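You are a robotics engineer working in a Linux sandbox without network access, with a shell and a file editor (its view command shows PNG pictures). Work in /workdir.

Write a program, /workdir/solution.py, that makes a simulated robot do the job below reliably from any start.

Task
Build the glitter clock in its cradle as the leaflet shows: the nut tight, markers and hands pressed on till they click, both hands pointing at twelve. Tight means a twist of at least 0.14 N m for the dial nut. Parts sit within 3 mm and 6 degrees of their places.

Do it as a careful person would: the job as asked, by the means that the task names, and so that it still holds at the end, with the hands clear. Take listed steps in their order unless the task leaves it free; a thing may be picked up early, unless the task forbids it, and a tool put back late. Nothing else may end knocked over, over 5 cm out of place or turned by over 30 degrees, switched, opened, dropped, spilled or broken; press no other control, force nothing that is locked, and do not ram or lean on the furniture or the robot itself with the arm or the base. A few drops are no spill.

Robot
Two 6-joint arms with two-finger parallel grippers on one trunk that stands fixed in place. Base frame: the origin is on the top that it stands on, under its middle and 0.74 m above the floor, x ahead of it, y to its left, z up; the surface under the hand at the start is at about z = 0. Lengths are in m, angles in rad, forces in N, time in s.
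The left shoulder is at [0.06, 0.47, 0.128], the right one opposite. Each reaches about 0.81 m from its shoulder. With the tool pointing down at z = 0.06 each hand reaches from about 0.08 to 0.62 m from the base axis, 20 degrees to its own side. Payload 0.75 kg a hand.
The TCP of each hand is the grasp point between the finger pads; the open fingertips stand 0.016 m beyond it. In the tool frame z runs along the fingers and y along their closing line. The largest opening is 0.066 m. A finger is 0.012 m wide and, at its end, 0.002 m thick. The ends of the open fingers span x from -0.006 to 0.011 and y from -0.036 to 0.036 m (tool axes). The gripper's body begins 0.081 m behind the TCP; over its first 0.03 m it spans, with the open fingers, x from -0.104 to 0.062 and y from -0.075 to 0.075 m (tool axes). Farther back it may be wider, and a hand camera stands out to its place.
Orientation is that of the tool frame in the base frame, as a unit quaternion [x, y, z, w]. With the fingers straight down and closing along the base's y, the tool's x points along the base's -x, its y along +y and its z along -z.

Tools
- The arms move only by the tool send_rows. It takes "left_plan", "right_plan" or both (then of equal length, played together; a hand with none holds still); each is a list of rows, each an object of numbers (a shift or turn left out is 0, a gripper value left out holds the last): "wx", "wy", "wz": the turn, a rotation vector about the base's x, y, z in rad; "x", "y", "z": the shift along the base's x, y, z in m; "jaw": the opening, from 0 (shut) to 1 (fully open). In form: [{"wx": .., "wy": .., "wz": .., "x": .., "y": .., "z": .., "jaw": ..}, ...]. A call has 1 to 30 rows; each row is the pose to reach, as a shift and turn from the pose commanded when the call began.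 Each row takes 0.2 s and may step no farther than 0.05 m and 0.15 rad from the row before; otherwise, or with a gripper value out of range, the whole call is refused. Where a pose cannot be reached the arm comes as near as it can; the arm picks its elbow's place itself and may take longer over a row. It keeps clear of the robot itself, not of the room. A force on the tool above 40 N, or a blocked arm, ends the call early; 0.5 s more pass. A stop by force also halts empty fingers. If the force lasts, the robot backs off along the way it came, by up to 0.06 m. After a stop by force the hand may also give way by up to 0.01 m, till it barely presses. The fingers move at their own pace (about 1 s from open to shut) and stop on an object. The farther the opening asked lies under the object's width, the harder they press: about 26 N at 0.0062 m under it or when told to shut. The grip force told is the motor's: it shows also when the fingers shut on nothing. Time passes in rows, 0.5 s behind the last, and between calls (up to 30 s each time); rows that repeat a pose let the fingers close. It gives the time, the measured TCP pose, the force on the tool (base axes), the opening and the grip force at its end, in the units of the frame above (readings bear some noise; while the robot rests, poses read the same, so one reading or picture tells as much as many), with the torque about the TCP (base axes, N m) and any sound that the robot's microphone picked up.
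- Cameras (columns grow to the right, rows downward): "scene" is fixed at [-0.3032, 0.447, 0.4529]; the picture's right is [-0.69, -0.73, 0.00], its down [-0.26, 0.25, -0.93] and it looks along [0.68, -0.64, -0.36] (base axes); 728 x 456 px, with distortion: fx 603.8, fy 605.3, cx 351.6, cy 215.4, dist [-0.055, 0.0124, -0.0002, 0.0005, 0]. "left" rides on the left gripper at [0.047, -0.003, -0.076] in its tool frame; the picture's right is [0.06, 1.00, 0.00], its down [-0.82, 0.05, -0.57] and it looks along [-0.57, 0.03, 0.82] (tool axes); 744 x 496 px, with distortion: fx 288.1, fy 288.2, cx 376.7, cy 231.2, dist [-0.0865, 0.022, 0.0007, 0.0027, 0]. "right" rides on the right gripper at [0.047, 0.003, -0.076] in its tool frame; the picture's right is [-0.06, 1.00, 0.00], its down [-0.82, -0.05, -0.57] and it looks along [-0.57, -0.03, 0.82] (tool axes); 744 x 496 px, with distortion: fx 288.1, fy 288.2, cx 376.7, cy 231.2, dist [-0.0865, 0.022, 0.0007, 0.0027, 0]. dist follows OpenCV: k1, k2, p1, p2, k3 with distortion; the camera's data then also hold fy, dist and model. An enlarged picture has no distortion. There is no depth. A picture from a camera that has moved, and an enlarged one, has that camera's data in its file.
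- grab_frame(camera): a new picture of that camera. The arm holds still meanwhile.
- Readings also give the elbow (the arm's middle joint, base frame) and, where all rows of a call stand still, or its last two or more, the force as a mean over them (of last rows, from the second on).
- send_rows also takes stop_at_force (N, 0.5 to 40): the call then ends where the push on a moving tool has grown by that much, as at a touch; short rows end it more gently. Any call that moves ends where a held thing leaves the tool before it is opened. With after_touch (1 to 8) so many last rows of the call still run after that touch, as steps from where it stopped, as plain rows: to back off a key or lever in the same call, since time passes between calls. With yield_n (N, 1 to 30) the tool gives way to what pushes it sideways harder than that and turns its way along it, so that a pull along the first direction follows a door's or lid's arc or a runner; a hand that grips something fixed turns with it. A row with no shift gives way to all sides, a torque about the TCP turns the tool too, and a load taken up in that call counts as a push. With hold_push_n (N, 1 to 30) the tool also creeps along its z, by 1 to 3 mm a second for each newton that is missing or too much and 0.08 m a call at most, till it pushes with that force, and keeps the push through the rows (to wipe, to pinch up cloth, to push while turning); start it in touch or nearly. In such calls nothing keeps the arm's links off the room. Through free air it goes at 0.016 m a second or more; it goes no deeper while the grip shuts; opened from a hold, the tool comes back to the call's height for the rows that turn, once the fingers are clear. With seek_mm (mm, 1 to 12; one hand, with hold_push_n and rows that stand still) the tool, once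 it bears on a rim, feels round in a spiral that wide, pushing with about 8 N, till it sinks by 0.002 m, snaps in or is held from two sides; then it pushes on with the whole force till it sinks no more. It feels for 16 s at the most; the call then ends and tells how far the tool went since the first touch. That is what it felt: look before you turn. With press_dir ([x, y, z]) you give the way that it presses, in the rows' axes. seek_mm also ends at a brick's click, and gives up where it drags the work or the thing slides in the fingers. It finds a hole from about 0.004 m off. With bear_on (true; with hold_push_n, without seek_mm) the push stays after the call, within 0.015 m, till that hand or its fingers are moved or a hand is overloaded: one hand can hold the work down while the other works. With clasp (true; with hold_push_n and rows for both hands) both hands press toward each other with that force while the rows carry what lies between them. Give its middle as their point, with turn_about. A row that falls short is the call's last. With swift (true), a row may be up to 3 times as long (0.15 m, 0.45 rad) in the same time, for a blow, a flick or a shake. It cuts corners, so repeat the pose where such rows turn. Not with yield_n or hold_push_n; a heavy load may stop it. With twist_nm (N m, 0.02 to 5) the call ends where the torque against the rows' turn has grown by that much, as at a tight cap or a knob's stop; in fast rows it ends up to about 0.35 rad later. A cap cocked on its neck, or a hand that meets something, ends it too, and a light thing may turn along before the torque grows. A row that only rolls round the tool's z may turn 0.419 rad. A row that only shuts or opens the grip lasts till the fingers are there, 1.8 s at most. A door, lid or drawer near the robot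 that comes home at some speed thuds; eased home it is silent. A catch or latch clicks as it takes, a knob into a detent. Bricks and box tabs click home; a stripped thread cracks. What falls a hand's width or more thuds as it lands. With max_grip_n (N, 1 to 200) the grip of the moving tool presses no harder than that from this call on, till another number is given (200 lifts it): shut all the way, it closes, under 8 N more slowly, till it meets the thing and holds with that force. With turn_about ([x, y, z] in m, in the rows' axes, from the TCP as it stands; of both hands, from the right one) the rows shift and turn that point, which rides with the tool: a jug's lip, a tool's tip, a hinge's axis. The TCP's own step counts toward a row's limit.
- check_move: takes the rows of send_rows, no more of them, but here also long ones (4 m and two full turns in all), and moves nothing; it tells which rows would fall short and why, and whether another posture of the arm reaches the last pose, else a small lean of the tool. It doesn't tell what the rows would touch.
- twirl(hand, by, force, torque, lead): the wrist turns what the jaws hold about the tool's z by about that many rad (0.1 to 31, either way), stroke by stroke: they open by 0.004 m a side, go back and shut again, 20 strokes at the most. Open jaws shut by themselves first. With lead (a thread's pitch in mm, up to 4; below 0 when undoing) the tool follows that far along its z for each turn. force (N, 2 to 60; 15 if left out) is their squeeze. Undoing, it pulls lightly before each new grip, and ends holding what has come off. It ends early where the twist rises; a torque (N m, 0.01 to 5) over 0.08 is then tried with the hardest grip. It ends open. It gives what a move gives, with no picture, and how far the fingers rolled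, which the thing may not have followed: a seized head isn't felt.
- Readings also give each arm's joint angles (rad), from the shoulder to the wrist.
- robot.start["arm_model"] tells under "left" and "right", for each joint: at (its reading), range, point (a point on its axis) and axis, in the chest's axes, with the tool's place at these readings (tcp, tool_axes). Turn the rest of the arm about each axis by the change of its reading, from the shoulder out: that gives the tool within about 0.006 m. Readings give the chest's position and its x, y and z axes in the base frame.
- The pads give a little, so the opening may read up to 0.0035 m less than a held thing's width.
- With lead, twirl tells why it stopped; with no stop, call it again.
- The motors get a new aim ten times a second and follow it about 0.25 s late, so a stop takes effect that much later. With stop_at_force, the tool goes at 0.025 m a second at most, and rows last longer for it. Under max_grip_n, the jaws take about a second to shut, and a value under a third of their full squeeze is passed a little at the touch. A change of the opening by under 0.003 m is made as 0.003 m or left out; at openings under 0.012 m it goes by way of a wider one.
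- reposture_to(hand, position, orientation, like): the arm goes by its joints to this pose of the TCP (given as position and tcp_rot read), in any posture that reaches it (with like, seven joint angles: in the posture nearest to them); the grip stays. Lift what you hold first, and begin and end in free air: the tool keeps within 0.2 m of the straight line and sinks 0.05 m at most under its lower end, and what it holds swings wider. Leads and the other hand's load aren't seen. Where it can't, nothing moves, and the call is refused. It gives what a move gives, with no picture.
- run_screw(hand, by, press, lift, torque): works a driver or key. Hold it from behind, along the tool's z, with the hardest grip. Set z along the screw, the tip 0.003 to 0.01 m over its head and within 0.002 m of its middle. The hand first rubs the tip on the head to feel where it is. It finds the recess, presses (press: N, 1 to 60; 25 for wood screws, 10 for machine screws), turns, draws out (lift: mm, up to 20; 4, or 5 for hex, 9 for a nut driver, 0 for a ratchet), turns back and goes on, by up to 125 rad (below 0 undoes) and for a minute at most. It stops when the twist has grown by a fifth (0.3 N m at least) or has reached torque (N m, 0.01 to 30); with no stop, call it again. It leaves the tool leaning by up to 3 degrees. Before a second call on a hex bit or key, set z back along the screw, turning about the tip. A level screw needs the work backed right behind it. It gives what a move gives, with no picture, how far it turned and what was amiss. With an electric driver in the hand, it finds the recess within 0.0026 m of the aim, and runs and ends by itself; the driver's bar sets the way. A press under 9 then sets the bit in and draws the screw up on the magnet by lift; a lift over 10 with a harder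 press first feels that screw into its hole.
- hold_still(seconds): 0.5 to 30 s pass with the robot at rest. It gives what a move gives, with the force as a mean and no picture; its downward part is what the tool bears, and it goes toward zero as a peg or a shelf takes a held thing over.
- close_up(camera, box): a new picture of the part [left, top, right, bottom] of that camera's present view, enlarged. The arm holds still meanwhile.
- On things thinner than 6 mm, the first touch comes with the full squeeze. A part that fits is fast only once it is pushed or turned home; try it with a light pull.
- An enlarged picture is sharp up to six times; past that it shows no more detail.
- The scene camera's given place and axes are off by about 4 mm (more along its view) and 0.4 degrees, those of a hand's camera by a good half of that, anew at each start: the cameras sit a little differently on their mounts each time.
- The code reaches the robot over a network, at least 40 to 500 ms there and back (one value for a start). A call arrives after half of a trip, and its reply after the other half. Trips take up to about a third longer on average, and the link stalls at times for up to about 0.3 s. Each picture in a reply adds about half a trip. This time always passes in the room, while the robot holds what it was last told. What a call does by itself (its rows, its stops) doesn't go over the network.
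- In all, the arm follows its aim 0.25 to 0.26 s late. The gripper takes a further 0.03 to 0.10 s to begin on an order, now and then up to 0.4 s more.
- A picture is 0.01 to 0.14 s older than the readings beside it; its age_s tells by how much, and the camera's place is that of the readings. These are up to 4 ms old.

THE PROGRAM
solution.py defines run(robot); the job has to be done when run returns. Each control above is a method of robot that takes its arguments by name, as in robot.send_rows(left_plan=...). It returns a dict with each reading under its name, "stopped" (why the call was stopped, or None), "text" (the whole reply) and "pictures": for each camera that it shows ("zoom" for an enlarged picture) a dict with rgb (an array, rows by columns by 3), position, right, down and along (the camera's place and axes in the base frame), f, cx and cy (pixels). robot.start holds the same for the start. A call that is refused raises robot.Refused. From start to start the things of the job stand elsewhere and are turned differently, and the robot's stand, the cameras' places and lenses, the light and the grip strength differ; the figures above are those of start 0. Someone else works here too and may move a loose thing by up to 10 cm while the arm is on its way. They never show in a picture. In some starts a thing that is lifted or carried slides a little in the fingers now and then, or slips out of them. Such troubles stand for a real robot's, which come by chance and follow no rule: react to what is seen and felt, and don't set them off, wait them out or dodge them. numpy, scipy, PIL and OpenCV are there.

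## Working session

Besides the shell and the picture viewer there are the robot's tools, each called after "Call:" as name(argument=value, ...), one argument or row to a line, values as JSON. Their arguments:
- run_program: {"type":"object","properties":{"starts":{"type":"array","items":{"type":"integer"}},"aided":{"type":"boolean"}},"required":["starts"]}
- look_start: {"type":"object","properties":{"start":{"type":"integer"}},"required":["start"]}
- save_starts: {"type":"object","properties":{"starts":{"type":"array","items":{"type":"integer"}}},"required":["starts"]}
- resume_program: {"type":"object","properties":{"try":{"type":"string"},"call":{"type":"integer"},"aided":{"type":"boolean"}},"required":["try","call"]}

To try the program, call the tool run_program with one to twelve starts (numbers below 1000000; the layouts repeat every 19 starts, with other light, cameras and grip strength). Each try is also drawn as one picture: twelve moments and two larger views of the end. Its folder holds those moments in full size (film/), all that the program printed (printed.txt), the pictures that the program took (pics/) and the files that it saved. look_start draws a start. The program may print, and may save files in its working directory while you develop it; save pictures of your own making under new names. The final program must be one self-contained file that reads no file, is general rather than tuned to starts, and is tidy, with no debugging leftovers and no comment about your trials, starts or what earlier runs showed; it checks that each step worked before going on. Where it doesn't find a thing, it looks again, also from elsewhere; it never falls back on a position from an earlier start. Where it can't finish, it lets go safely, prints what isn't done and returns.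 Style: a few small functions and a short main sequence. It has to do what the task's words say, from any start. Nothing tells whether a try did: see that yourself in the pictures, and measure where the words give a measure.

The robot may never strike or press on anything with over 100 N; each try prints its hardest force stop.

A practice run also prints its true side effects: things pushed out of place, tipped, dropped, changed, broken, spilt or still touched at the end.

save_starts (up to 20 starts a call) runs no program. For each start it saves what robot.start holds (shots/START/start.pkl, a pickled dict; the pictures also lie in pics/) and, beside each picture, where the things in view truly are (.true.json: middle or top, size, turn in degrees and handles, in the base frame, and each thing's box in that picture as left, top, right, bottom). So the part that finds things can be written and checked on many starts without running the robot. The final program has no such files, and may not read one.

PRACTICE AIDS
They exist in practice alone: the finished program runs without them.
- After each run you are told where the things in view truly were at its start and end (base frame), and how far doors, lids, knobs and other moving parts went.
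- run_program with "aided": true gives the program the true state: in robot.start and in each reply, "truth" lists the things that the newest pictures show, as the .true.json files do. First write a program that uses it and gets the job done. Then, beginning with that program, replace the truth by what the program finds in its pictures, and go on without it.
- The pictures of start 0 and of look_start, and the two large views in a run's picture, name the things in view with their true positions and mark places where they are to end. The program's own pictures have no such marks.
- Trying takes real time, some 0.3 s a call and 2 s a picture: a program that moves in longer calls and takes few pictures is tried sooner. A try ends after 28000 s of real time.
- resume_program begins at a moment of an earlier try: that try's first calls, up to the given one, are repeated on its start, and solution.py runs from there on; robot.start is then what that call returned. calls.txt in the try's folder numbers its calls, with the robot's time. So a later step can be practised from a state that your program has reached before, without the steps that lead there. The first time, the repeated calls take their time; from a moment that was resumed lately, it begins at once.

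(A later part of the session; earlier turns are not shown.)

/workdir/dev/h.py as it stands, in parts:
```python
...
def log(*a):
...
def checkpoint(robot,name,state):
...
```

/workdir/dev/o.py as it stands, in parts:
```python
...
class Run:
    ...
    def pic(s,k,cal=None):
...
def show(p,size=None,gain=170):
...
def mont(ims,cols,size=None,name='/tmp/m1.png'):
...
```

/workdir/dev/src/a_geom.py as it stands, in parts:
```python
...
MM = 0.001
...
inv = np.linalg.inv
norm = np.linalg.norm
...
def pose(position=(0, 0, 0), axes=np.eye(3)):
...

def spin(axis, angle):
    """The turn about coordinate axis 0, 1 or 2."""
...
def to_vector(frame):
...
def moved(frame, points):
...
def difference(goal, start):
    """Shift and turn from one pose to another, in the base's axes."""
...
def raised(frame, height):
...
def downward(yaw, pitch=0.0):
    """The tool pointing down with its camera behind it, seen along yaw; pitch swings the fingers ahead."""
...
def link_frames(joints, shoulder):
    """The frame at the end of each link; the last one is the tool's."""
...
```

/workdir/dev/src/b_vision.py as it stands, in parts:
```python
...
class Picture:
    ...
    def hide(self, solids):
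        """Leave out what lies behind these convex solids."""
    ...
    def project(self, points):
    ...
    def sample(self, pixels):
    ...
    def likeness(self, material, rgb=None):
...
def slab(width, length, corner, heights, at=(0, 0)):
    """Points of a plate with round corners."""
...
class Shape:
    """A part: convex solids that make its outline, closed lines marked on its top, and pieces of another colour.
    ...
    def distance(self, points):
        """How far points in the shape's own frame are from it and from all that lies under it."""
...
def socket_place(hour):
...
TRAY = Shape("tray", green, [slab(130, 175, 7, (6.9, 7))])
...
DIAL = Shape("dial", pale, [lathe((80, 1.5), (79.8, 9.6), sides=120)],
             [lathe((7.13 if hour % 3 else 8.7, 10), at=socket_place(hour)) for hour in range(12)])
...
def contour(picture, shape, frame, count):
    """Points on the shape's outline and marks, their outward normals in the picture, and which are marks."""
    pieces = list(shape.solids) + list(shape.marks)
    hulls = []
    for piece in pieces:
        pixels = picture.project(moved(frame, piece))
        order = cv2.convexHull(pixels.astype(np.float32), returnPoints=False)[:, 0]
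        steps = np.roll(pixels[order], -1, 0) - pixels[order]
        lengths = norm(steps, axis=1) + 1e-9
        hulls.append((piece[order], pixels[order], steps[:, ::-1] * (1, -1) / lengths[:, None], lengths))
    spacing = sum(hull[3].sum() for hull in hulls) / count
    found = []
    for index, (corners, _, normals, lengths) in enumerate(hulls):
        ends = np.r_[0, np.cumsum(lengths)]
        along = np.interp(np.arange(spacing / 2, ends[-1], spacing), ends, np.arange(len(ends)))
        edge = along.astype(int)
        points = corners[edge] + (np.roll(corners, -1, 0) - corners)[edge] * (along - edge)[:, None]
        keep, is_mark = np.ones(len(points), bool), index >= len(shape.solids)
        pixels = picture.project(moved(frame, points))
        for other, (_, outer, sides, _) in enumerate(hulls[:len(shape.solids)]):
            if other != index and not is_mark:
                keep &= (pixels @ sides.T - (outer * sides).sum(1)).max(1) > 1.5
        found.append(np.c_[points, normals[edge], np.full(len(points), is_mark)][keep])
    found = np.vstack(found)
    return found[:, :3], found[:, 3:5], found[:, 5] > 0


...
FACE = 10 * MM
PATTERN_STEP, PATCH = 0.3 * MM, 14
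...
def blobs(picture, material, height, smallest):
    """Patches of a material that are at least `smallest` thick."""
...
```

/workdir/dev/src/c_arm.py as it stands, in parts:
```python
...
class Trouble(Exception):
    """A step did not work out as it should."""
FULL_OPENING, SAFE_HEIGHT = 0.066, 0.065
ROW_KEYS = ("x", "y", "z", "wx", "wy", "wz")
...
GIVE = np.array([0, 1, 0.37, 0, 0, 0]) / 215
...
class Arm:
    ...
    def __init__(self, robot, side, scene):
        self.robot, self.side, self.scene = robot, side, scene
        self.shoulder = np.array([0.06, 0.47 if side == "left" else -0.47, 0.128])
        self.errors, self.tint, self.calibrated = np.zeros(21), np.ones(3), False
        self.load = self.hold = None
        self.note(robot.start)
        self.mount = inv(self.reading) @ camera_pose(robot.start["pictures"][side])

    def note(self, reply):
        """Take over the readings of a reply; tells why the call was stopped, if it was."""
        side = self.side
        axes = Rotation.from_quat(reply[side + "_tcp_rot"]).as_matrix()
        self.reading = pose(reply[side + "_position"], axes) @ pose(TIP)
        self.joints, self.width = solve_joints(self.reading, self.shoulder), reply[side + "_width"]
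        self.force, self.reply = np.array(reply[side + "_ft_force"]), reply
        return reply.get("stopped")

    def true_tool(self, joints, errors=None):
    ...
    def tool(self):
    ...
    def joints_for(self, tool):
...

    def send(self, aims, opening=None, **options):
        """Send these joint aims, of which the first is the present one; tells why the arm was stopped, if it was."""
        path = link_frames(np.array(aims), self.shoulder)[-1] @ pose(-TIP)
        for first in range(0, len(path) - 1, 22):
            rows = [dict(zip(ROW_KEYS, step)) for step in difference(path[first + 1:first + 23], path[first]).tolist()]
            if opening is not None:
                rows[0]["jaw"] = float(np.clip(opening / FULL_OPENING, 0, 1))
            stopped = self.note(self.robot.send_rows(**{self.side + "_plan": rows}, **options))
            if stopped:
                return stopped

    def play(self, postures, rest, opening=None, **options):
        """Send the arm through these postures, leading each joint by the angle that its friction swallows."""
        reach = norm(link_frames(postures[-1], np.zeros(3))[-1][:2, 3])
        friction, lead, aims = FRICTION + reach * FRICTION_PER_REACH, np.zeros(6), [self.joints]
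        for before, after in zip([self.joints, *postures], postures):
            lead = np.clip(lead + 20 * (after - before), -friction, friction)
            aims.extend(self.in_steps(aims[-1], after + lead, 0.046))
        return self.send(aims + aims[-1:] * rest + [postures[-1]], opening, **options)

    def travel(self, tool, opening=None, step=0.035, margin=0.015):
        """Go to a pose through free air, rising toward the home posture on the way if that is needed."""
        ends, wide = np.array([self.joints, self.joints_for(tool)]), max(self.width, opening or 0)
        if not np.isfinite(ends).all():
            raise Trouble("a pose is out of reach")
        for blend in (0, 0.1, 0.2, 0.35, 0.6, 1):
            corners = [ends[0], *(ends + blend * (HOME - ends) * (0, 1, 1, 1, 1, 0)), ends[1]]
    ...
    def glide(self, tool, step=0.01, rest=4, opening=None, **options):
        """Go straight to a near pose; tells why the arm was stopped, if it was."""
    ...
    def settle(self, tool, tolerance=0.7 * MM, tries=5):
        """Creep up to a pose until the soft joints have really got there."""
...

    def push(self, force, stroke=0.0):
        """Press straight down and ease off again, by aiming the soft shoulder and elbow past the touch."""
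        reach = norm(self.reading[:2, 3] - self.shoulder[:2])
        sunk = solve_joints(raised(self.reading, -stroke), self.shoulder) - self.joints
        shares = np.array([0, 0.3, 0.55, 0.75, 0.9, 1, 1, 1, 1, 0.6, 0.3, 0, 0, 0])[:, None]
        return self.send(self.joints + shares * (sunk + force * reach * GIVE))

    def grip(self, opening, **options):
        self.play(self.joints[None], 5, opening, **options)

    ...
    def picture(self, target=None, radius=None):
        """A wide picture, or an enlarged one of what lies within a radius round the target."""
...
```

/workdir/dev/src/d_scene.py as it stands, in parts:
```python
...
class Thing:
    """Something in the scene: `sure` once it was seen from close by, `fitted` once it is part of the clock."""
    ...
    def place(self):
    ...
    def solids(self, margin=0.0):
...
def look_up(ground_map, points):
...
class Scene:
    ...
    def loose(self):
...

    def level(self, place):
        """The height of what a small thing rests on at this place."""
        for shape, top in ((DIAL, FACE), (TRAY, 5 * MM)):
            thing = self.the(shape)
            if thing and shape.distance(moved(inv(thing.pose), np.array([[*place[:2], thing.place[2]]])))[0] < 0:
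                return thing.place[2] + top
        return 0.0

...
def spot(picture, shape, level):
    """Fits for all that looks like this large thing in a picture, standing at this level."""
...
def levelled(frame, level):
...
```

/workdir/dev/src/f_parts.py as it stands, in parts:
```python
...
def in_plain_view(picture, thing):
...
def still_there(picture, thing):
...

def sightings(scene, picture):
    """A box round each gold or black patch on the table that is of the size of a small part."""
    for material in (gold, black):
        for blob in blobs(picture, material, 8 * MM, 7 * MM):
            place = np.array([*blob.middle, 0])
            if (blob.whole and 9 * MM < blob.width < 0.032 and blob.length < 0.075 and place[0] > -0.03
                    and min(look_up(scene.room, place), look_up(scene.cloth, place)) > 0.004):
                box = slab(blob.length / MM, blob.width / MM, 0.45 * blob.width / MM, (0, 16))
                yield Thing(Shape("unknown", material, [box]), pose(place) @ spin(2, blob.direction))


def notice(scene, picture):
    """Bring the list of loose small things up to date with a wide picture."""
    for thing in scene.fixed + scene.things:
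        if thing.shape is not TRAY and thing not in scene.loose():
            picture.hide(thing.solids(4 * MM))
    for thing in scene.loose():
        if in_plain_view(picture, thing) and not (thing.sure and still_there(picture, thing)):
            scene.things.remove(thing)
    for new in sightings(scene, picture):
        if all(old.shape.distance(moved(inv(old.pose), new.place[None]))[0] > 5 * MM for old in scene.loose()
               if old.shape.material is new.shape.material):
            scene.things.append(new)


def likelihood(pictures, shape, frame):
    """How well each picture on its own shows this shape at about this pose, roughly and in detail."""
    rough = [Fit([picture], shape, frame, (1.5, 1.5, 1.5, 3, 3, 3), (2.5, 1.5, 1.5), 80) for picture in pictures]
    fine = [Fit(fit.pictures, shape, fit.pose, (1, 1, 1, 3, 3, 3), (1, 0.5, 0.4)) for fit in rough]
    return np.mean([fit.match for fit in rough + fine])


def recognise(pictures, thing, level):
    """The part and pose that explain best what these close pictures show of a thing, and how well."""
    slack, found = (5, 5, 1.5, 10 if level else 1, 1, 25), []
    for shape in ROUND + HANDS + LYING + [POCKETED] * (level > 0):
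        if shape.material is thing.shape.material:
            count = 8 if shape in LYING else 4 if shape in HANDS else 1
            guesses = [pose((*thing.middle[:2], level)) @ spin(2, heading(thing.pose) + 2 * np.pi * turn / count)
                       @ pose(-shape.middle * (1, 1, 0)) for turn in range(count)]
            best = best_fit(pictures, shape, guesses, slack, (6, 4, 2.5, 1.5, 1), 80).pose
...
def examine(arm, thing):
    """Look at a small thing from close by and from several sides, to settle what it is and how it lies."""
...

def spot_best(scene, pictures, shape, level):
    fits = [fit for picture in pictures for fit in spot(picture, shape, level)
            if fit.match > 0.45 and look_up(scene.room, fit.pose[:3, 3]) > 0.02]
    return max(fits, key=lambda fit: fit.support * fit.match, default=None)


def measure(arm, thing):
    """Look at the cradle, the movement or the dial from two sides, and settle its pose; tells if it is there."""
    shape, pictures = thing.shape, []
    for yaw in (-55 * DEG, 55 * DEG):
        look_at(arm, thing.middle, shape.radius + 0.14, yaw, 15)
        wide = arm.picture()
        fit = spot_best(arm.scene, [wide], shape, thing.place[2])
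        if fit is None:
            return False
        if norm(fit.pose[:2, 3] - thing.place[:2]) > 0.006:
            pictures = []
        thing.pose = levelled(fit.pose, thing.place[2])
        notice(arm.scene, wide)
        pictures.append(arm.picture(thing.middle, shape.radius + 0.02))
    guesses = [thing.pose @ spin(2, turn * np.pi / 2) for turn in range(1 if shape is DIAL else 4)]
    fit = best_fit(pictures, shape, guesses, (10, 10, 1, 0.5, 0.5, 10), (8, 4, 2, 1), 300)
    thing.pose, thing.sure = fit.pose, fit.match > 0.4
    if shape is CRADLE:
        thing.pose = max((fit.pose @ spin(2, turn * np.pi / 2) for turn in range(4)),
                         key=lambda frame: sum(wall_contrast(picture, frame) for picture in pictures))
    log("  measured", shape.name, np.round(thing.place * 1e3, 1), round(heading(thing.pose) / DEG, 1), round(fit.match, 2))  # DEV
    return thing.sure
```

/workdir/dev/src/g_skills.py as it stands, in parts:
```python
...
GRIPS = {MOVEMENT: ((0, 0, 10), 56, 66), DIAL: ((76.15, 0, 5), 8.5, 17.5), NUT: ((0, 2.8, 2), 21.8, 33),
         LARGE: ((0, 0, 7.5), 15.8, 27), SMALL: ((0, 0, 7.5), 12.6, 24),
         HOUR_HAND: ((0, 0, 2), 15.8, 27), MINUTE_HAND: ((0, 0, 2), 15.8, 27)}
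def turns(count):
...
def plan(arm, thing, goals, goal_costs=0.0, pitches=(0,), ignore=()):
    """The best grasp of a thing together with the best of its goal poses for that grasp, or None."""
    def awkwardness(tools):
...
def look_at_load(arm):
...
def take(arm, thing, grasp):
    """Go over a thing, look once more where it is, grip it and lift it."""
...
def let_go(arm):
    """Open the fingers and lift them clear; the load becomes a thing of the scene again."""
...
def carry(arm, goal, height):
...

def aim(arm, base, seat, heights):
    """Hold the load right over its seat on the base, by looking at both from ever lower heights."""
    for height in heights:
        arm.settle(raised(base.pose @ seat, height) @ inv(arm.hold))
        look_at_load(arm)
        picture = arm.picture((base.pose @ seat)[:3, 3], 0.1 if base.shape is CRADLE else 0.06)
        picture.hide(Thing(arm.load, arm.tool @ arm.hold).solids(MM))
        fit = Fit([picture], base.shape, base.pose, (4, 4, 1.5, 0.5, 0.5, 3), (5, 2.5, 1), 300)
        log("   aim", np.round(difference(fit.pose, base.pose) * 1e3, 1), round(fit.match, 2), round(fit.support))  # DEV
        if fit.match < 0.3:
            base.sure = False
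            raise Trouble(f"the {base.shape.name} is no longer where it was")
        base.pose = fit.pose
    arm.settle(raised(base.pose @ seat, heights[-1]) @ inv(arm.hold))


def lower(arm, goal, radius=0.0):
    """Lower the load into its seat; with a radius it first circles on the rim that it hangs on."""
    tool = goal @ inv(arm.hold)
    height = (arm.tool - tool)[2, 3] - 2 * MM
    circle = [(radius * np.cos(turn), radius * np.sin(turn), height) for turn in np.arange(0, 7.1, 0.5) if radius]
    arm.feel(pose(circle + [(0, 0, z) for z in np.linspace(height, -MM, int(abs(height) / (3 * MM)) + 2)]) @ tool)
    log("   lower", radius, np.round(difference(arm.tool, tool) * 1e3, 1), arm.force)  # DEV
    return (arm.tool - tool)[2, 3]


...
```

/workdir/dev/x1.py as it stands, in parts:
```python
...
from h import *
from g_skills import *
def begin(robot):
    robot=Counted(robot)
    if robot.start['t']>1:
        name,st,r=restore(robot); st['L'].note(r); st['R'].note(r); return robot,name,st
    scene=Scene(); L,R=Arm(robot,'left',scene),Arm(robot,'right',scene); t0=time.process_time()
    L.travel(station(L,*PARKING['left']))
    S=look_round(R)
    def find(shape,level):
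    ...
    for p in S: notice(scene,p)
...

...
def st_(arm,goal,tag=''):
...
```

```bash
cd /workdir/dev/src; python3 - <<'E'
s=open('c_arm.py').read()
old=s[s.index('    def send(self'):s.index('    def play(self')]
new='''    def send(self, aims, opening=None, **options):
        """Change the joints' aims as these do from their first; tells why the arm was stopped, if it was."""
        aims = np.array(aims) - aims[0] + self.aimed
        path = link_frames(aims, self.shoulder)[-1] @ pose(-TIP)
        for first in range(0, len(path) - 1, 22):
            rows = [dict(zip(ROW_KEYS, step)) for step in difference(path[first + 1:first + 23], path[first]).tolist()]
            if opening is not None:
                rows[0]["jaw"] = float(np.clip(opening / FULL_OPENING, 0, 1))
            stopped = self.note(self.robot.send_rows(**{self.side + "_plan": rows}, **options))
            if stopped:
                self.aimed = self.joints
                return stopped
        self.aimed = aims[-1]

    def anchor(self):
        """Command the present pose outright, so that the joints' aims are known exactly."""
        self.aimed, tcp = self.joints, self.reading @ pose(-TIP)
        self.note(self.robot.reposture_to(hand=self.side, position=tcp[:3, 3].tolist(), like=self.reply[self.side + "_joint angles"],
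                                          orientation=Rotation.from_matrix(tcp[:3, :3]).as_quat().tolist()))

    def roll(self, angle, step=0.38, **options):
        """Turn the last joint alone."""
        angles = np.r_[np.linspace(0, angle, int(abs(angle) / step) + 2), angle]
        return self.send(np.outer(angles, np.eye(6)[5]), **options)

'''
s=s.replace(old,new)
s=s.replace('''        self.mount = inv(self.reading)''','''        self.aimed = self.joints
        self.mount = inv(self.reading)''')
open('c_arm.py','w').write(s)
s=open('../x1.py').read()
s=s.replace("st['L'].note(r); st['R'].note(r);","st['L'].note(r); st['R'].note(r); [a.__dict__.setdefault('aimed',a.joints) for a in(st['L'],st['R'])];")
s+='''
import builtins; _l=builtins.log
def quiet(*tags): builtins.log=lambda *a: None if str(a[0]).strip().startswith(tags) else _l(*a)
def T(robot,names=('adle',' nut','dial','ment')):
    robot.grab_frame(camera='right'); log('      ',[(x['name'][-6:],x['centre'],x['yaw'],x['tilt']) for x in robot.truth if x['name'][-4:] in names])
np.set_printoptions(linewidth=200,formatter={'float':lambda v:f'{v:5.1f}'})
'''
s=s.replace("from g_skills import *","from g_skills import *\ndel log")
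open('../x1.py','w').write(s)
E
cd /workdir; cat > solution.py <<'E'
import sys; sys.path.insert(0,'/workdir/dev')
from x1 import *
quiet('settle','pic')
def run(robot):
    robot,name,st=begin(robot); globals().update(st); mv=movement
    t=R.tool; R.glide(raised(t,.03)); a=R.tool; R.anchor(); log('anchor',difference(R.tool,a)*1e3,robot.t,R.reply['stopped'])
    for by in(3,-3):
        a=R.tool; q=R.joints; R.roll(by); log('roll',(R.joints-q)*1e3)
    R.glide(t); R.settle(t,.4*MM,8)
    for k in range(12):
        R.grip(0); w=R.width; q=R.joints[5]
        s=R.roll(4.4,twist_nm=.12); log(k,w,'rolled',round(R.joints[5]-q,2),s,'T',R.reply['right_torque'],'F',R.force,'t',robot.t); T(robot)
        if s: break
        R.grip(.031); R.roll(-2.2-R.joints[5]); log('   tip',(inv(dial.pose)@R.tool@pose((-.0028,0,0)))[:3,2:].T.ravel()*1e3)
        if k==6: checkpoint(robot,'nearly',st)
    R.picture(dial.middle,.03)
E
```

```text
(no output)
```

Call:
resume_program(
  try="032_start0",
  call=282,
  aided=true,
)

```text
start 0: the program ran to its end; ended at 641 s after 50 calls; force stops 0; side effects: ck nut is still touched; picture: runs/034_start0/film.png
truly, at the start (base frame, m): clock cradle middle [0.404, -0.241, 0.021], turned -178.0 degrees; clock movement middle [0.113, -0.256, 0.024], turned -76.0 degrees; glitter clock dial middle [0.408, -0.453, 0.05], turned -84.0 degrees; dial nut middle [0.437, -0.04, 0.005], turned -122.0 degrees; small hour marker middle [0.192, 0.111, 0.007], turned 105.0 degrees; small hour marker middle [0.308, 0.034, 0.012], turned -90.0 degrees; large hour marker middle [0.308, 0.079, 0.012], turned -90.0 degrees; small hour marker middle [0.353, 0.034, 0.012], turned -90.0 degrees; small hour marker middle [0.263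, -0.011, 0.012], turned -90.0 degrees; large hour marker middle [0.308, -0.056, 0.012], turned -90.0 degrees; small hour marker middle [0.236, -0.134, 0.007], turned 20.0 degrees; small hour marker middle [0.308, -0.011, 0.012], turned -90.0 degrees; large hour marker middle [0.317, -0.142, 0.008], turned 90.0 degrees; small hour marker middle [0.482, 0.025, 0.007], turned -17.0 degrees; small hour marker middle [0.278, -0.198, 0.007], turned -131.0 degrees; large hour marker middle [0.113, -0.051, 0.008], turned 40.0 degrees
truly, at the end (base frame, m): clock cradle middle [0.412, -0.236, 0.021], turned -177.0 degrees; clock movement middle [0.412, -0.241, 0.053], turned -176.0 degrees; glitter clock dial middle [0.412, -0.236, 0.047], turned -175.0 degrees; dial nut middle [0.412, -0.236, 0.057], turned 101.0 degrees; small hour marker middle [0.192, 0.111, 0.007], turned 105.0 degrees; small hour marker middle [0.308, 0.034, 0.012], turned -90.0 degrees; large hour marker middle [0.308, 0.079, 0.012], turned -90.0 degrees; small hour marker middle [0.353, 0.034, 0.012], turned -90.0 degrees; small hour marker middle [0.263, -0.011, 0.012], turned -90.0 degrees; large hour marker middle [0.308, -0.056, 0.012], turned -90.0 degrees; small hour marker middle [0.236, -0.134, 0.007], turned 20.0 degrees; small hour marker middle [0.308, -0.011, 0.012], turned -90.0 degrees; large hour marker middle [0.317, -0.142, 0.008], turned 90.0 degrees; small hour marker middle [0.482, 0.025, 0.007], turned -17.0 degrees; small hour marker middle [0.278, -0.198, 0.007], turned -131.0 degrees; large hour marker middle [0.113, -0.051, 0.008], turned 40.0 degrees
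```

```bash
cd /workdir; cat runs/034*/log.txt | cut -c1-260; cat runs/034*/printed.txt
```

```text
RESTORED /workdir/dev/cp/032_start0_nutgrip.npy 0.0003999999999999837
anchor [ -0.0  -0.0  -1.3  -1.9   0.5  -0.0] 518.6 None
roll [  0.2   0.9   2.9  -1.4  -1.4 3000.5]
roll [ -1.0   2.1  -0.3   1.9   1.5 -2995.1]
0 0.0207 rolled 4.39 None T [0.05, -0.28, 0.14] F [  0.5  -0.3   2.5] t 534.0
       [('cradle', [0.412, -0.235, 0.021], -178.0, 0), ('vement', [0.412, -0.24, 0.053], -179.0, 0), ('k dial', [0.412, -0.235, 0.047], -179.0, 0), ('al nut', [0.412, -0.235, 0.06], -141.0, 0)]
   tip [  1.1  -0.5 -1000.0  -0.9   0.8  10.7]
1 0.021 rolled 4.39 None T [0.01, -0.21, 0.07] F [ -1.5   0.2   0.4] t 548.3
       [('cradle', [0.412, -0.235, 0.021], -178.0, 0), ('vement', [0.412, -0.24, 0.053], -179.0, 0), ('k dial', [0.411, -0.235, 0.047], -179.0, 0), ('al nut', [0.412, -0.235, 0.06], -31.0, 0)]
   tip [  1.9   3.4 -1000.0  -0.6   2.1  10.8]
2 0.0204 rolled 4.39 None T [-0.08, -0.08, 0.08] F [  0.9   0.3   3.5] t 561.9
       [('cradle', [0.412, -0.235, 0.021], -178.0, 0), ('vement', [0.412, -0.24, 0.053], -178.0, 0), ('k dial', [0.412, -0.235, 0.047], -178.0, 0), ('al nut', [0.412, -0.235, 0.059], 77.0, 0)]
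   tip [  4.9  -1.3 -1000.0  -0.5   2.0  10.6]
3 0.0207 rolled 4.39 None T [0.16, -0.19, 0.1] F [ -3.2  -2.1   0.5] t 573.9
       [('cradle', [0.412, -0.236, 0.021], -178.0, 0), ('vement', [0.412, -0.241, 0.053], -178.0, 0), ('k dial', [0.412, -0.236, 0.047], -179.0, 0), ('al nut', [0.412, -0.236, 0.059], -166.0, 0)]
   tip [  4.9  -1.3 -1000.0  -0.8   2.1  10.5]
4 0.021 rolled 4.39 None T [-0.03, -0.13, 0.14] F [  0.0   0.3   1.4] t 588.0
       [('cradle', [0.412, -0.236, 0.021], -177.0, 0), ('vement', [0.412, -0.241, 0.053], -178.0, 0), ('k dial', [0.412, -0.236, 0.047], -178.0, 0), ('al nut', [0.412, -0.236, 0.058], -46.0, 0)]
   tip [ -2.5   2.3 -1000.0  -2.4   3.1  10.5]
5 0.021 rolled 4.39 None T [-0.06, -0.07, 0.07] F [ -0.4   0.1   2.3] t 600.1
       [('cradle', [0.412, -0.236, 0.021], -177.0, 0), ('vement', [0.412, -0.241, 0.053], -177.0, 0), ('k dial', [0.411, -0.236, 0.047], -177.0, 0), ('al nut', [0.412, -0.236, 0.058], 72.0, 0)]
   tip [  1.5   1.5 -1000.0  -2.0   3.8  10.4]
6 0.021 rolled 4.38 None T [0.04, -0.25, 0.07] F [ -0.2  -0.6   0.1] t 613.0
       [('cradle', [0.412, -0.236, 0.021], -177.0, 0), ('vement', [0.412, -0.241, 0.053], -177.0, 0), ('k dial', [0.411, -0.236, 0.047], -177.0, 0), ('al nut', [0.412, -0.236, 0.057], -173.0, 0)]
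   tip [  2.4   5.3 -1000.0  -0.8   2.7  10.5]
CHECKPOINT nearly call 323 t 620.5
7 0.021 rolled 4.39 None T [0.01, -0.13, 0.07] F [  1.0  -0.4   2.9] t 626.7
       [('cradle', [0.412, -0.236, 0.021], -177.0, 0), ('vement', [0.412, -0.241, 0.053], -178.0, 0), ('k dial', [0.412, -0.236, 0.047], -177.0, 0), ('al nut', [0.412, -0.236, 0.057], -64.0, 0)]
   tip [ -0.6   1.9 -1000.0  -1.3   2.8  10.6]
  [330 send_rows] stopped in row 10 (right hand): the torque grew by the amount asked; the commanded pose is now the measured one []
8 0.0204 rolled 3.42 stopped in row 10 (right hand): the torque grew by the amount asked; the commanded pose is now the measured one T [0.03, 0.09, -0.21] F [  0.3  -0.1  -0.7] t 640.0
       [('cradle', [0.412, -0.236, 0.021], -177.0, 0), ('vement', [0.412, -0.241, 0.053], -176.0, 0), ('k dial', [0.412, -0.236, 0.047], -175.0, 0), ('al nut', [0.412, -0.236, 0.057], 101.0, 0)]
  pic 1 call 332 t 640.0
```

```bash
cd /workdir; cat > solution.py <<'E'
import sys; sys.path.insert(0,'/workdir/dev')
from x1 import *
quiet('settle','pic')
def run(robot):
    robot,name,st=begin(robot); globals().update(st); mv=movement
    R.glide(raised(R.tool,.002))
    R.grip(0); R.roll(4.4); R.grip(.031); R.roll(-2.2-R.joints[5]); R.grip(0); R.roll(1.8)
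    for k in range(17):
        R.roll(.17,.1); log(k,round(R.joints[5],3),'lag',round(R.aimed[5]-R.joints[5],3),'T',R.reply['right_torque'][2],'z',round((inv(dial.pose)@R.tool)[2,3]*1e3,1),R.reply['right_grip_force'],R.width); T(robot)
E
```

```text
(no output)
```

Call:
resume_program(
  try="034_start0",
  call=323,
  aided=true,
)

```text
start 0: the program ran to its end; ended at 670 s after 41 calls; force stops 0; side effects: ck nut is still touched; picture: runs/035_start0/film.png
truly, at the start (base frame, m): clock cradle middle [0.404, -0.241, 0.021], turned -178.0 degrees; clock movement middle [0.113, -0.256, 0.024], turned -76.0 degrees; glitter clock dial middle [0.408, -0.453, 0.05], turned -84.0 degrees; dial nut middle [0.437, -0.04, 0.005], turned -122.0 degrees; small hour marker middle [0.192, 0.111, 0.007], turned 105.0 degrees; small hour marker middle [0.308, 0.034, 0.012], turned -90.0 degrees; large hour marker middle [0.308, 0.079, 0.012], turned -90.0 degrees; small hour marker middle [0.353, 0.034, 0.012], turned -90.0 degrees; small hour marker middle [0.263, -0.011, 0.012], turned -90.0 degrees; large hour marker middle [0.308, -0.056, 0.012], turned -90.0 degrees; small hour marker middle [0.236, -0.134, 0.007], turned 20.0 degrees; small hour marker middle [0.308, -0.011, 0.012], turned -90.0 degrees; large hour marker middle [0.317, -0.142, 0.008], turned 90.0 degrees; small hour marker middle [0.482, 0.025, 0.007], turned -17.0 degrees; small hour marker middle [0.278, -0.198, 0.007], turned -131.0 degrees; large hour marker middle [0.113, -0.051, 0.008], turned 40.0 degrees
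truly, at the end (base frame, m): clock cradle middle [0.41, -0.239, 0.021], turned -179.0 degrees; clock movement middle [0.41, -0.244, 0.053], turned -179.0 degrees; glitter clock dial middle [0.409, -0.24, 0.047], turned -179.0 degrees; dial nut middle [0.41, -0.239, 0.057], turned 80.0 degrees; small hour marker middle [0.192, 0.111, 0.007], turned 105.0 degrees; small hour marker middle [0.308, 0.034, 0.012], turned -90.0 degrees; large hour marker middle [0.308, 0.079, 0.012], turned -90.0 degrees; small hour marker middle [0.353, 0.034, 0.012], turned -90.0 degrees; small hour marker middle [0.263, -0.011, 0.012], turned -90.0 degrees; large hour marker middle [0.308, -0.056, 0.012], turned -90.0 degrees; small hour marker middle [0.236, -0.134, 0.007], turned 20.0 degrees; small hour marker middle [0.308, -0.011, 0.012], turned -90.0 degrees; large hour marker middle [0.317, -0.142, 0.008], turned 90.0 degrees; small hour marker middle [0.482, 0.025, 0.007], turned -17.0 degrees; small hour marker middle [0.278, -0.198, 0.007], turned -131.0 degrees; large hour marker middle [0.113, -0.051, 0.008], turned 40.0 degrees
```

```bash
cd /workdir; cat runs/035*/log.txt | sed -e 's/\[0.4[0-9, .-]*\], //g' | cut -c1-260; cat runs/035*/printed.txt
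```

```text
RESTORED /workdir/dev/cp/034_start0_nearly.npy 0.0002999999999999947
0 -0.23 lag 0.004 T 0.06 z 10.7 26.1 0.0204
       [('cradle', -177.0, 0), ('vement', -177.0, 0), ('k dial', -177.0, 0), ('al nut', -175.0, 0)]
1 -0.064 lag 0.009 T 0.08 z 10.7 25.4 0.0204
       [('cradle', -177.0, 0), ('vement', -177.0, 0), ('k dial', -177.0, 0), ('al nut', 175.0, 0)]
2 0.105 lag 0.01 T 0.04 z 10.7 26.0 0.0204
       [('cradle', -177.0, 0), ('vement', -178.0, 0), ('k dial', -177.0, 0), ('al nut', 165.0, 0)]
3 0.274 lag 0.011 T 0.07 z 10.6 25.9 0.0204
       [('cradle', -177.0, 0), ('vement', -178.0, 0), ('k dial', -177.0, 0), ('al nut', 155.0, 0)]
4 0.443 lag 0.012 T 0.12 z 10.6 25.4 0.0204
       [('cradle', -177.0, 0), ('vement', -177.0, 0), ('k dial', -177.0, 0), ('al nut', 146.0, 0)]
5 0.611 lag 0.014 T 0.11 z 10.6 25.6 0.0204
       [('cradle', -177.0, 0), ('vement', -178.0, 0), ('k dial', -177.0, 0), ('al nut', 136.0, 0)]
6 0.787 lag 0.008 T 0.05 z 10.6 26.1 0.0204
       [('cradle', -177.0, 0), ('vement', -178.0, 0), ('k dial', -177.0, 0), ('al nut', 126.0, 0)]
7 0.957 lag 0.008 T 0.12 z 10.6 25.8 0.0204
       [('cradle', -177.0, 0), ('vement', -178.0, 0), ('k dial', -177.0, 0), ('al nut', 117.0, 0)]
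8 1.119 lag 0.016 T 0.18 z 10.6 26.0 0.0204
       [('cradle', -177.0, 0), ('vement', -178.0, 0), ('k dial', -178.0, 0), ('al nut', 108.0, 0)]
9 1.291 lag 0.014 T 0.18 z 10.6 25.7 0.0204
       [('cradle', -177.0, 0), ('vement', -178.0, 0), ('k dial', -178.0, 0), ('al nut', 99.0, 0)]
10 1.451 lag 0.024 T 0.27 z 10.6 26.3 0.0204
       [('cradle', -177.0, 0), ('vement', -178.0, 0), ('k dial', -178.0, 0), ('al nut', 90.0, 0)]
11 1.622 lag 0.023 T 0.27 z 10.7 26.2 0.0207
       [('cradle', -177.0, 0), ('vement', -178.0, 0), ('k dial', -178.0, 0), ('al nut', 83.0, 0)]
12 1.799 lag 0.016 T 0.15 z 10.6 26.7 0.021
       [('cradle', -177.0, 0), ('vement', -178.0, 0), ('k dial', -178.0, 0), ('al nut', 81.0, 0)]
13 1.978 lag 0.007 T 0.08 z 10.7 26.1 0.0202
       [('cradle', -177.0, 0), ('vement', -178.0, 0), ('k dial', -178.0, 0), ('al nut', 81.0, 0)]
14 2.146 lag 0.009 T 0.1 z 10.6 25.9 0.0204
       [('cradle', -178.0, 0), ('vement', -179.0, 0), ('k dial', -179.0, 0), ('al nut', 80.0, 0)]
15 2.318 lag 0.007 T 0.01 z 10.6 25.9 0.0199
       [('cradle', -178.0, 0), ('vement', -179.0, 0), ('k dial', -178.0, 0), ('al nut', 81.0, 0)]
16 2.484 lag 0.011 T 0.13 z 10.7 26.0 0.019
       [('cradle', -179.0, 0), ('vement', -179.0, 0), ('k dial', -179.0, 0), ('al nut', 80.0, 0)]
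```

```bash
cd /workdir/dev/src; python3 - <<'E'
s=open('d_scene.py').read()
s=s.replace('''    def level(self, place):''','''    def move(self, thing, frame):
        """Note a thing's new pose; the parts of the clock move together."""
        change = frame @ inv(thing.pose)
        for other in self.things:
            if other is thing or other.fitted and thing.fitted:
                other.pose = change @ other.pose

    def level(self, place):''')
open('d_scene.py','w').write(s)
s=open('g_skills.py').read()
old=s[s.index('def aim('):s.index('def lower(')]
new='''def sight(arm, base, point, radius):
    """Settle from one picture, past the load, just where a part of the clock is."""
    picture = arm.picture(point, radius)
    picture.hide(Thing(arm.load, arm.tool @ arm.hold).solids(MM) if arm.load else [])
    fit = Fit([picture], base.shape, base.pose, (4, 4, 1, 0.3, 0.3, 3), (6, 2.5, 1), 300)
    log("   sight", np.round(difference(fit.pose, base.pose) * 1e3, 1), round(fit.match, 2), round(fit.support))  # DEV
    if fit.match < 0.25:
        base.sure = False
        raise Trouble(f"the {base.shape.name} is no longer where it was")
    arm.scene.move(base, fit.pose)


def aim(arm, base, seat, heights):
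    """Hold the load right over its seat on the base, by looking at both from ever lower heights."""
    for height in heights:
        arm.settle(raised(base.pose @ seat, height) @ inv(arm.hold), MM, 3)
        look_at_load(arm)
        sight(arm, base, (base.pose @ seat)[:3, 3], 0.1 if base.shape is CRADLE else 0.05)


'''
s=s.replace(old,new)
s+='''

def twist(arm):
    """The torque with which the wrist turns clockwise, from its reading and from how far it trails its aim."""
    return (arm.reply[arm.side + "_torque"][2] + 11.5 * (arm.aimed - arm.joints)[5] - 0.02) / 2


def tighten(arm, dial):
    """Run the nut down its thread in long strokes of the wrist, and finish with short ones till the fingers slip."""
    opening, turned, snug, peaks = GRIPS[NUT][2] * MM, 0, False, []
    tools = turns(72) @ pose((0, TIP[0], FACE + 6 * MM)) @ downward(-np.pi / 2)
    angles = arm.joints_for(dial.pose @ tools)[:, 5]
    free = np.isfinite(arm.awkwardness(dial.pose @ tools, opening, [dial], least=0.01)) & (abs(angles) < 2.3)
    spans = [np.min(angles[~free & (angles > angle)], initial=2.3) - angle - 0.1 for angle in angles] * free
    tool, span = tools[spans.argmax()], spans.max()
    arm.anchor()
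    arm.travel(raised(dial.pose @ tool, 0.03), opening)
    while turned < 25 * np.pi and len(peaks) < 4:
        sight(arm, dial, dial.middle, 0.05)
        arm.settle(raised(dial.pose @ tool, -min(turned / 12, 2.5) * MM), 0.6 * MM if snug else MM)
        start, peak = arm.joints[5], 0
        arm.grip(0)
        if abs(arm.width / MM - GRIPS[NUT][1] + 1) > 2.5:
            arm.grip(opening)
            raise Trouble("the nut is not on its thread")
        if snug:
            for _ in range(7):
                arm.roll(0.15, 0.1)
                peak = max(peak, twist(arm))
                log("    twist", round(twist(arm), 2), arm.width)  # DEV
                if peak > 0.27 or peak > 0.17 and twist(arm) < peak - 0.06:
                    break
            snug = peak > 0.14
            peaks += [peak] * int(snug)
        else:
            snug = arm.roll(span, twist_nm=0.12)
        turned += arm.joints[5] - start
        log("   stroke", round(turned, 1), round(peak, 2), np.round((inv(dial.pose) @ arm.tool @ pose(-TIP * (1, 0, 0)))[:3, 3] * 1e3, 1))  # DEV
        arm.grip(opening)
        if snug and not peak:
            arm.anchor()
        arm.roll(start - arm.joints[5])
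        if sum(peak > 0.22 for peak in peaks) >= 2:
            break
    arm.glide(raised(arm.tool, 0.03))
    if max(peaks, default=0) < 0.19:
        raise Trouble("the nut does not get tight")
'''
open('g_skills.py','w').write(s)
E
cd /workdir; cat > solution.py <<'E'
import sys; sys.path.insert(0,'/workdir/dev')
from x1 import *
quiet('settle','pic')
def run(robot):
    robot,name,st=begin(robot); globals().update(st); mv=movement
    for t in(cradle,mv,dial): t.fitted=True
    R.glide(raised(R.tool,.03)); tighten(R,dial); T(robot)
    nut=Thing(NUT,raised(dial.pose,FACE),True); nut.fitted=True; scene.things.append(nut)
    checkpoint(robot,'tight',st)
    for P,hour in(((.322,-.14),0),):
        m=examine(R,min(scene.loose(),key=lambda t:norm(t.place[:2]-P)))
        seat=pose((*socket_place(hour)*MM,FACE)); g,goal=plan(R,m,dial.pose@seat@turns(24),ignore=(dial,)); seat=inv(dial.pose)@goal
        take(R,m,g); carry(R,goal,.025); aim(R,dial,seat,(.02,.006)); goal=dial.pose@seat; log(to_vector(R.hold)*1e3)
        R.settle(raised(goal,.002)@inv(R.hold),.45*MM,8); st_(R,goal,'rim')
        lower(R,raised(goal,-.004)); st_(R,goal,'low'); T(robot,('rker','dial'))
        for F in(6,12,18,24):
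            R.push(F,.001); st_(R,goal,F); log(R.reply['text'].split('chest axes')[1][60:]); look_at_load(R); robot.grab_frame(camera='right'); log([(x['name'],x['centre'],x['tilt']) for x in robot.truth if x['centre'][2]>.03])
        m=let_go(R); m.fitted=True; R.picture(m.middle,.03)
E
```

```text
(no output)
```

Call:
resume_program(
  try="032_start0",
  call=282,
  aided=true,
)

```text
start 0: the program ran to its end; ended at 791 s after 138 calls; force stops 0; side effects: none; picture: runs/036_start0/film.png
truly, at the start (base frame, m): clock cradle middle [0.404, -0.241, 0.021], turned -178.0 degrees; clock movement middle [0.113, -0.256, 0.024], turned -76.0 degrees; glitter clock dial middle [0.408, -0.453, 0.05], turned -84.0 degrees; dial nut middle [0.437, -0.04, 0.005], turned -122.0 degrees; small hour marker middle [0.192, 0.111, 0.007], turned 105.0 degrees; small hour marker middle [0.308, 0.034, 0.012], turned -90.0 degrees; large hour marker middle [0.308, 0.079, 0.012], turned -90.0 degrees; small hour marker middle [0.353, 0.034, 0.012], turned -90.0 degrees; small hour marker middle [0.263, -0.011, 0.012], turned -90.0 degrees; large hour marker middle [0.308, -0.056, 0.012], turned -90.0 degrees; small hour marker middle [0.236, -0.134, 0.007], turned 20.0 degrees; small hour marker middle [0.308, -0.011, 0.012], turned -90.0 degrees; large hour marker middle [0.317, -0.142, 0.008], turned 90.0 degrees; small hour marker middle [0.482, 0.025, 0.007], turned -17.0 degrees; small hour marker middle [0.278, -0.198, 0.007], turned -131.0 degrees; large hour marker middle [0.113, -0.051, 0.008], turned 40.0 degrees
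truly, at the end (base frame, m): clock cradle middle [0.407, -0.235, 0.021], turned 158.0 degrees; clock movement middle [0.405, -0.24, 0.053], turned 158.0 degrees; glitter clock dial middle [0.407, -0.235, 0.047], turned 158.0 degrees; dial nut middle [0.407, -0.235, 0.056], turned 9.0 degrees; small hour marker middle [0.192, 0.111, 0.007], turned 105.0 degrees; small hour marker middle [0.308, 0.034, 0.012], turned -90.0 degrees; large hour marker middle [0.308, 0.079, 0.012], turned -90.0 degrees; small hour marker middle [0.353, 0.034, 0.012], turned -90.0 degrees; small hour marker middle [0.263, -0.011, 0.012], turned -90.0 degrees; large hour marker middle [0.308, -0.056, 0.012], turned -90.0 degrees; small hour marker middle [0.236, -0.134, 0.007], turned 20.0 degrees; small hour marker middle [0.308, -0.011, 0.012], turned -90.0 degrees; large hour marker middle [0.383, -0.296, 0.055], turned 142.0 degrees; small hour marker middle [0.482, 0.025, 0.007], turned -17.0 degrees; small hour marker middle [0.278, -0.198, 0.007], turned -131.0 degrees; large hour marker middle [0.113, -0.051, 0.008], turned 40.0 degrees
```

```bash
cd /workdir; cat runs/036*/log.txt | cut -c1-330; cat runs/036*/printed.txt
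```

```text
RESTORED /workdir/dev/cp/032_start0_nutgrip.npy 0.0003999999999999837
  pic 1 call 286 t 520.7
   sight [ -0.3  -0.3   0.3  -0.2   0.1  -0.1] 0.58 215
   stroke 4.5 0 [ -0.1   0.5  14.8]
  pic 2 call 293 t 537.3
   sight [ -0.2  -0.5  -0.3  -0.3  -0.5   0.6] 0.58 208
   stroke 8.9 0 [ -0.3   0.7  15.0]
  pic 3 call 298 t 549.6
   sight [  0.0   0.2   0.2   0.9  -0.0  -4.5] 0.59 213
   stroke 13.4 0 [  0.2   0.6  15.1]
  pic 4 call 303 t 562.0
   sight [ -0.3  -0.2  -0.4   0.3  -0.5 -10.5] 0.6 216
   stroke 17.9 0 [ -0.4   0.3  16.3]
  pic 5 call 308 t 574.5
   sight [  0.1  -0.1   0.3   0.1   0.1  -7.4] 0.63 213
   stroke 22.3 0 [  0.2  -0.2  16.0]
  pic 6 call 313 t 587.5
   sight [ -0.2  -0.5   0.1   0.2   0.3   2.1] 0.64 207
   stroke 26.8 0 [  0.3   1.2  13.7]
  pic 7 call 319 t 601.9
   sight [ -0.6  -0.5  -0.1  -0.1  -0.3  -2.3] 0.61 214
   stroke 31.3 0 [  0.1   0.1  13.8]
  pic 8 call 324 t 614.2
   sight [ -0.3   0.1  -0.0   0.2   0.1   1.9] 0.61 216
   stroke 35.7 0 [  1.1   2.0  13.5]
  pic 9 call 334 t 636.8
   sight [ -1.3  -0.3  -0.1  -0.4  -0.0 -12.6] 0.65 220
  [336 send_rows] stopped in row 11 (right hand): the torque grew by the amount asked; the commanded pose is now the measured one []
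   stroke 39.4 0 [  0.1   0.0  14.2]
  pic 10 call 340 t 649.5
   sight [  0.4  -0.7   0.2  -0.3  -0.1 -68.4] 0.63 208
    twist 0.23 0.0204
    twist 0.18 0.0207
    twist 0.04 0.0202
   stroke 39.8 0.23 [ -1.7   1.4  14.4]
  pic 11 call 352 t 670.7
   sight [ -1.1   1.0   0.0   0.8   0.2 -150.9] 0.64 214
    twist 0.18 0.0204
    twist 0.18 0.0207
    twist 0.05 0.0204
   stroke 40.2 0.18 [ -0.6   0.9  14.2]
  pic 12 call 363 t 690.1
   sight [ -1.5   1.3  -0.2  -0.9   0.3 -162.5] 0.65 217
    twist 0.24 0.0207
    twist 0.16 0.021
   stroke 40.5 0.24 [  0.4  -0.5  14.1]
       [('cradle', [0.407, -0.235, 0.021], 158.0, 0), ('vement', [0.405, -0.24, 0.053], 157.0, 0), ('k dial', [0.407, -0.235, 0.047], 157.0, 0), ('al nut', [0.407, -0.235, 0.056], 8.0, 0)]
CHECKPOINT tight call 372 t 706.4
  pic 13 call 375 t 712.8
  pic 14 call 376 t 712.8
  pic 15 call 378 t 718.3
  pic 16 call 379 t 718.3
   recognise [('nut', 0.13), ('large marker', 0.7), ('minute hand', 0.05), ('lying large marker', 0.36), ('lying large marker', 0.35)]
  examined large marker [321.9 -140.7   8.3] 106 0.7
  plan large marker right 0.0
  pic 17 call 382 t 725.9
   hover [  0.2  -0.1  -0.2  -1.7  -2.2  -1.2] 0.74
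   gripped 0.0146 [ -0.2  -0.5  -0.7   0.1  -1.7   0.6]
  pic 18 call 391 t 744.7
   hold [  0.1  -0.2  -0.0   1.4   5.9   0.3] 0.81 0.0146
  pic 19 call 394 t 751.8
   hold [ -0.0  -0.1   0.1  -2.0  -5.8  -0.7] 0.84 0.0146
  pic 20 call 395 t 751.8
   sight [  0.9  -0.1  -0.1  -2.2   1.2 -13.2] 0.8 109
  pic 21 call 397 t 755.0
   hold [ -0.0  -0.0   0.0  -2.5  -1.6  -1.1] 0.81 0.0146
  pic 22 call 398 t 755.0
   sight [ -0.3  -0.1   0.0  -1.6   1.3  -0.1] 0.83 108
[  0.1  -0.2   7.0 2901.2 1200.1  -1.2]
   rim off [  0.2   0.2   2.2   4.2  -0.1  -0.8] F [  1.1   0.3  -0.4] T [-0.12, 0.13, 0.0] w 0.0146 t 764.2
   lower 0.0 [  1.4  -0.4   1.3  -1.1  -5.0  -0.9] [  1.3   0.3   0.4]
   low off [  1.5  -0.4  -2.7  -1.1  -5.0  -0.9] F [  1.3   0.3   0.4] T [-0.05, 0.06, -0.06] w 0.0146 t 767.6
       [('k dial', [0.407, -0.235, 0.047], 158.0, 0), ('marker', [0.192, 0.111, 0.007], 105.0, 90), ('marker', [0.308, 0.034, 0.012], -90.0, 0), ('marker', [0.308, 0.079, 0.012], -90.0, 0), ('marker', [0.353, 0.034, 0.012], -90.0, 0), ('marker', [0.263, -0.011, 0.012], -90.0, 0), ('marker', [0.308, -0.056, 0.012], -90.0, 0), ('m
   6 off [  1.2  -0.1  -3.1   0.9  -4.7  -0.9] F [-0.06, -0.24, -0.98] T [-0.05, 0.13, -0.03] w 0.0146 t 771.4

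  pic 23 call 407 t 771.4
   hold [ -0.5  -0.1   0.4   1.6 -42.4   0.6] 0.79 0.0146
[('glitter clock dial', [0.407, -0.235, 0.047], 0), ('dial nut', [0.407, -0.235, 0.056], 0), ('large hour marker', [0.383, -0.296, 0.057], 1)]
   12 off [  2.3  -0.3  -4.2  13.5 -44.9   0.7] F [-0.93, -0.71, 0.11] T [-0.04, 0.03, -0.01] w 0.0146 t 775.7

  pic 24 call 410 t 775.7
   hold [ -0.3   0.1   0.3  -0.9 -30.3  -0.9] 0.71 0.0146
[('glitter clock dial', [0.407, -0.235, 0.047], 0), ('dial nut', [0.407, -0.235, 0.056], 0), ('large hour marker', [0.383, -0.296, 0.056], 1)]
   18 off [  3.1   0.1  -4.6  25.9 -72.5   1.7] F [1.26, 0.98, 1.49] T [-0.06, 0.13, -0.02] w 0.0146 t 780.0

  pic 25 call 413 t 780.0
   hold [  0.2  -0.0   0.1  -3.3  -5.4  -1.1] 0.8 0.0146
[('glitter clock dial', [0.407, -0.235, 0.047], 0), ('dial nut', [0.407, -0.235, 0.056], 0), ('large hour marker', [0.383, -0.296, 0.056], 1)]
  [415 send_rows] None ['heard: snap']
   24 off [  2.8   0.1  -5.6  29.0 -76.6   0.8] F [2.05, 0.58, 0.28] T [0.01, 0.02, 0.04] w 0.0146 t 784.2
 snap
  pic 26 call 416 t 784.2
   hold [ -0.4  -0.0   0.1   0.9 -21.1   0.7] 0.75 0.0146
[('glitter clock dial', [0.407, -0.235, 0.047], 0), ('dial nut', [0.407, -0.235, 0.056], 0), ('large hour marker', [0.383, -0.296, 0.055], 0)]
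  pic 27 call 420 t 790.4
```

```bash
cd /workdir/dev/src; python3 - <<'E'
s=open('c_arm.py').read()
old=s[s.index('    def push(self'):s.index('    def grip(self')]
new='''    def push(self, *forces):
        """Add these forces, one after the other, to a push straight down: the soft joints aim past the touch."""
        return self.send(np.outer([0, *forces], norm(self.reading[:2, 3] - self.shoulder[:2]) * GIVE))

    def press(self, force):
        self.push(*force * np.array([0.3, 0.55, 0.75, 0.9, 1, 1, 1, 1, 0.6, 0.3, 0, 0, 0]))

'''
s=s.replace(old,new)
s=s.replace('''        self.load = self.hold = None
''','''        self.load, self.hold, self.snapped = None, None, False
''')
s=s.replace('''        return reply.get("stopped")
''','''        self.snapped |= "snap" in reply.get("text", "")
        return reply.get("stopped")
''')
open('c_arm.py','w').write(s)

s=open('b_vision.py').read()
s=s.replace('''    spacing = sum(hull[3].sum() for hull in hulls) / count
''','''    spacing = sum(hull[3].sum() for hull in hulls) / count
''')
open('b_vision.py','w').write(s)

s=open('f_parts.py').read()
old=s[s.index('def sightings('):s.index('def likelihood(')]
new='''def sightings(scene, picture):
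    """A box round each gold or black patch that is of the size of a small part."""
    for material, level in itertools.product((gold, black), (0, scene.the(DIAL).place[2] + FACE)):
        for blob in blobs(picture, material, level + 8 * MM, 7 * MM):
            place = np.array([*blob.middle, level])
            if (blob.whole and 9 * MM < blob.width < 0.032 and blob.length < 0.075 and place[0] > -0.03
                    and min(look_up(scene.room, place), look_up(scene.cloth, place)) > 0.004
                    and (level > 0) == scene.on_dial(picture, place + (0, 0, 8 * MM))):
                box = slab(blob.length / MM, blob.width / MM, 0.45 * blob.width / MM, (0, 16))
                yield Thing(Shape("unknown", material, [box]), pose(place) @ spin(2, blob.direction))


def spot_best(scene, pictures, shape, level):
    fits = [fit for picture in pictures for fit in spot(picture, shape, level)
            if fit.match > 0.45 and look_up(scene.room, fit.pose[:3, 3]) > 0.02]
    return max(fits, key=lambda fit: fit.support * fit.match, default=None)


def notice(scene, picture):
    """Bring the scene up to date with a wide picture."""
    for thing in [scene.the(shape) for shape in BIG]:
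        fit = spot_best(scene, [picture], thing.shape, thing.place[2])
        if fit and norm(fit.pose[:2, 3] - thing.place[:2]) > 0.015:
            log("  MOVED", thing.shape.name, thing.place, fit.pose[:3, 3], fit.match)  # DEV
            scene.move(thing, levelled(fit.pose, thing.place[2]))
            thing.sure = False
    picture.hide([moved(scene.the(DIAL).pose, NUMERAL)])
    for thing in scene.fixed + scene.things:
        if thing.shape not in (TRAY, DIAL, STAND) and thing not in scene.loose() and not scene.covered(thing):
            picture.hide(thing.solids(3 * MM))
    for thing in scene.loose():
        if in_plain_view(picture, thing) and not (thing.sure and still_there(picture, thing)):
            scene.things.remove(thing)
    for new in sightings(scene, picture):
        if all(old.shape.distance(moved(inv(old.pose), new.place[None]))[0] > 5 * MM for old in scene.loose()
               if old.shape.material is new.shape.material):
            scene.things.append(new)


'''
s=s.replace(old,new)
i=s.rindex('def spot_best('); j=s.index('def measure(')
s=s[:i]+s[j:]
open('f_parts.py','w').write(s)
E
cd ..; export OMP_NUM_THREADS=1; cat > t31.py <<'E'
from o import *
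r=Run('036'); p=r.pic(13); 
r2=Run('031'); q=r2.pic(2); 
T=dict(q.things)['dial']; 
axis=np.arange(-270,271)*PATTERN_STEP; face=np.stack([*np.meshgrid(axis,-axis),np.full((541,541),FACE)],-1)
im=q.sample(q.project(moved(T,face))); im=np.clip(im*170/q.white[1],0,255).astype(np.uint8)[:,:,::-1].copy()
for v in range(-80,81,10):
    c=int(270+v/0.3); cv2.line(im,(c,0),(c,6),(0,0,255)); cv2.line(im,(0,c),(6,c),(0,0,255))
b=(q.likeness(black,q.sample(q.project(moved(T,face))))>.5); ys,xs=np.nonzero(b&(np.hypot(face[...,0],face[...,1])<.075)); print((xs.min()-270)*.3,(xs.max()-270)*.3,(270-ys.max())*.3,(270-ys.min())*.3)
mont([im,cv2.resize(show(r.pic(27)),(541,541))],2)
E
python3 t31.py
```

```text
-74.7 74.7 -74.7 74.7
```

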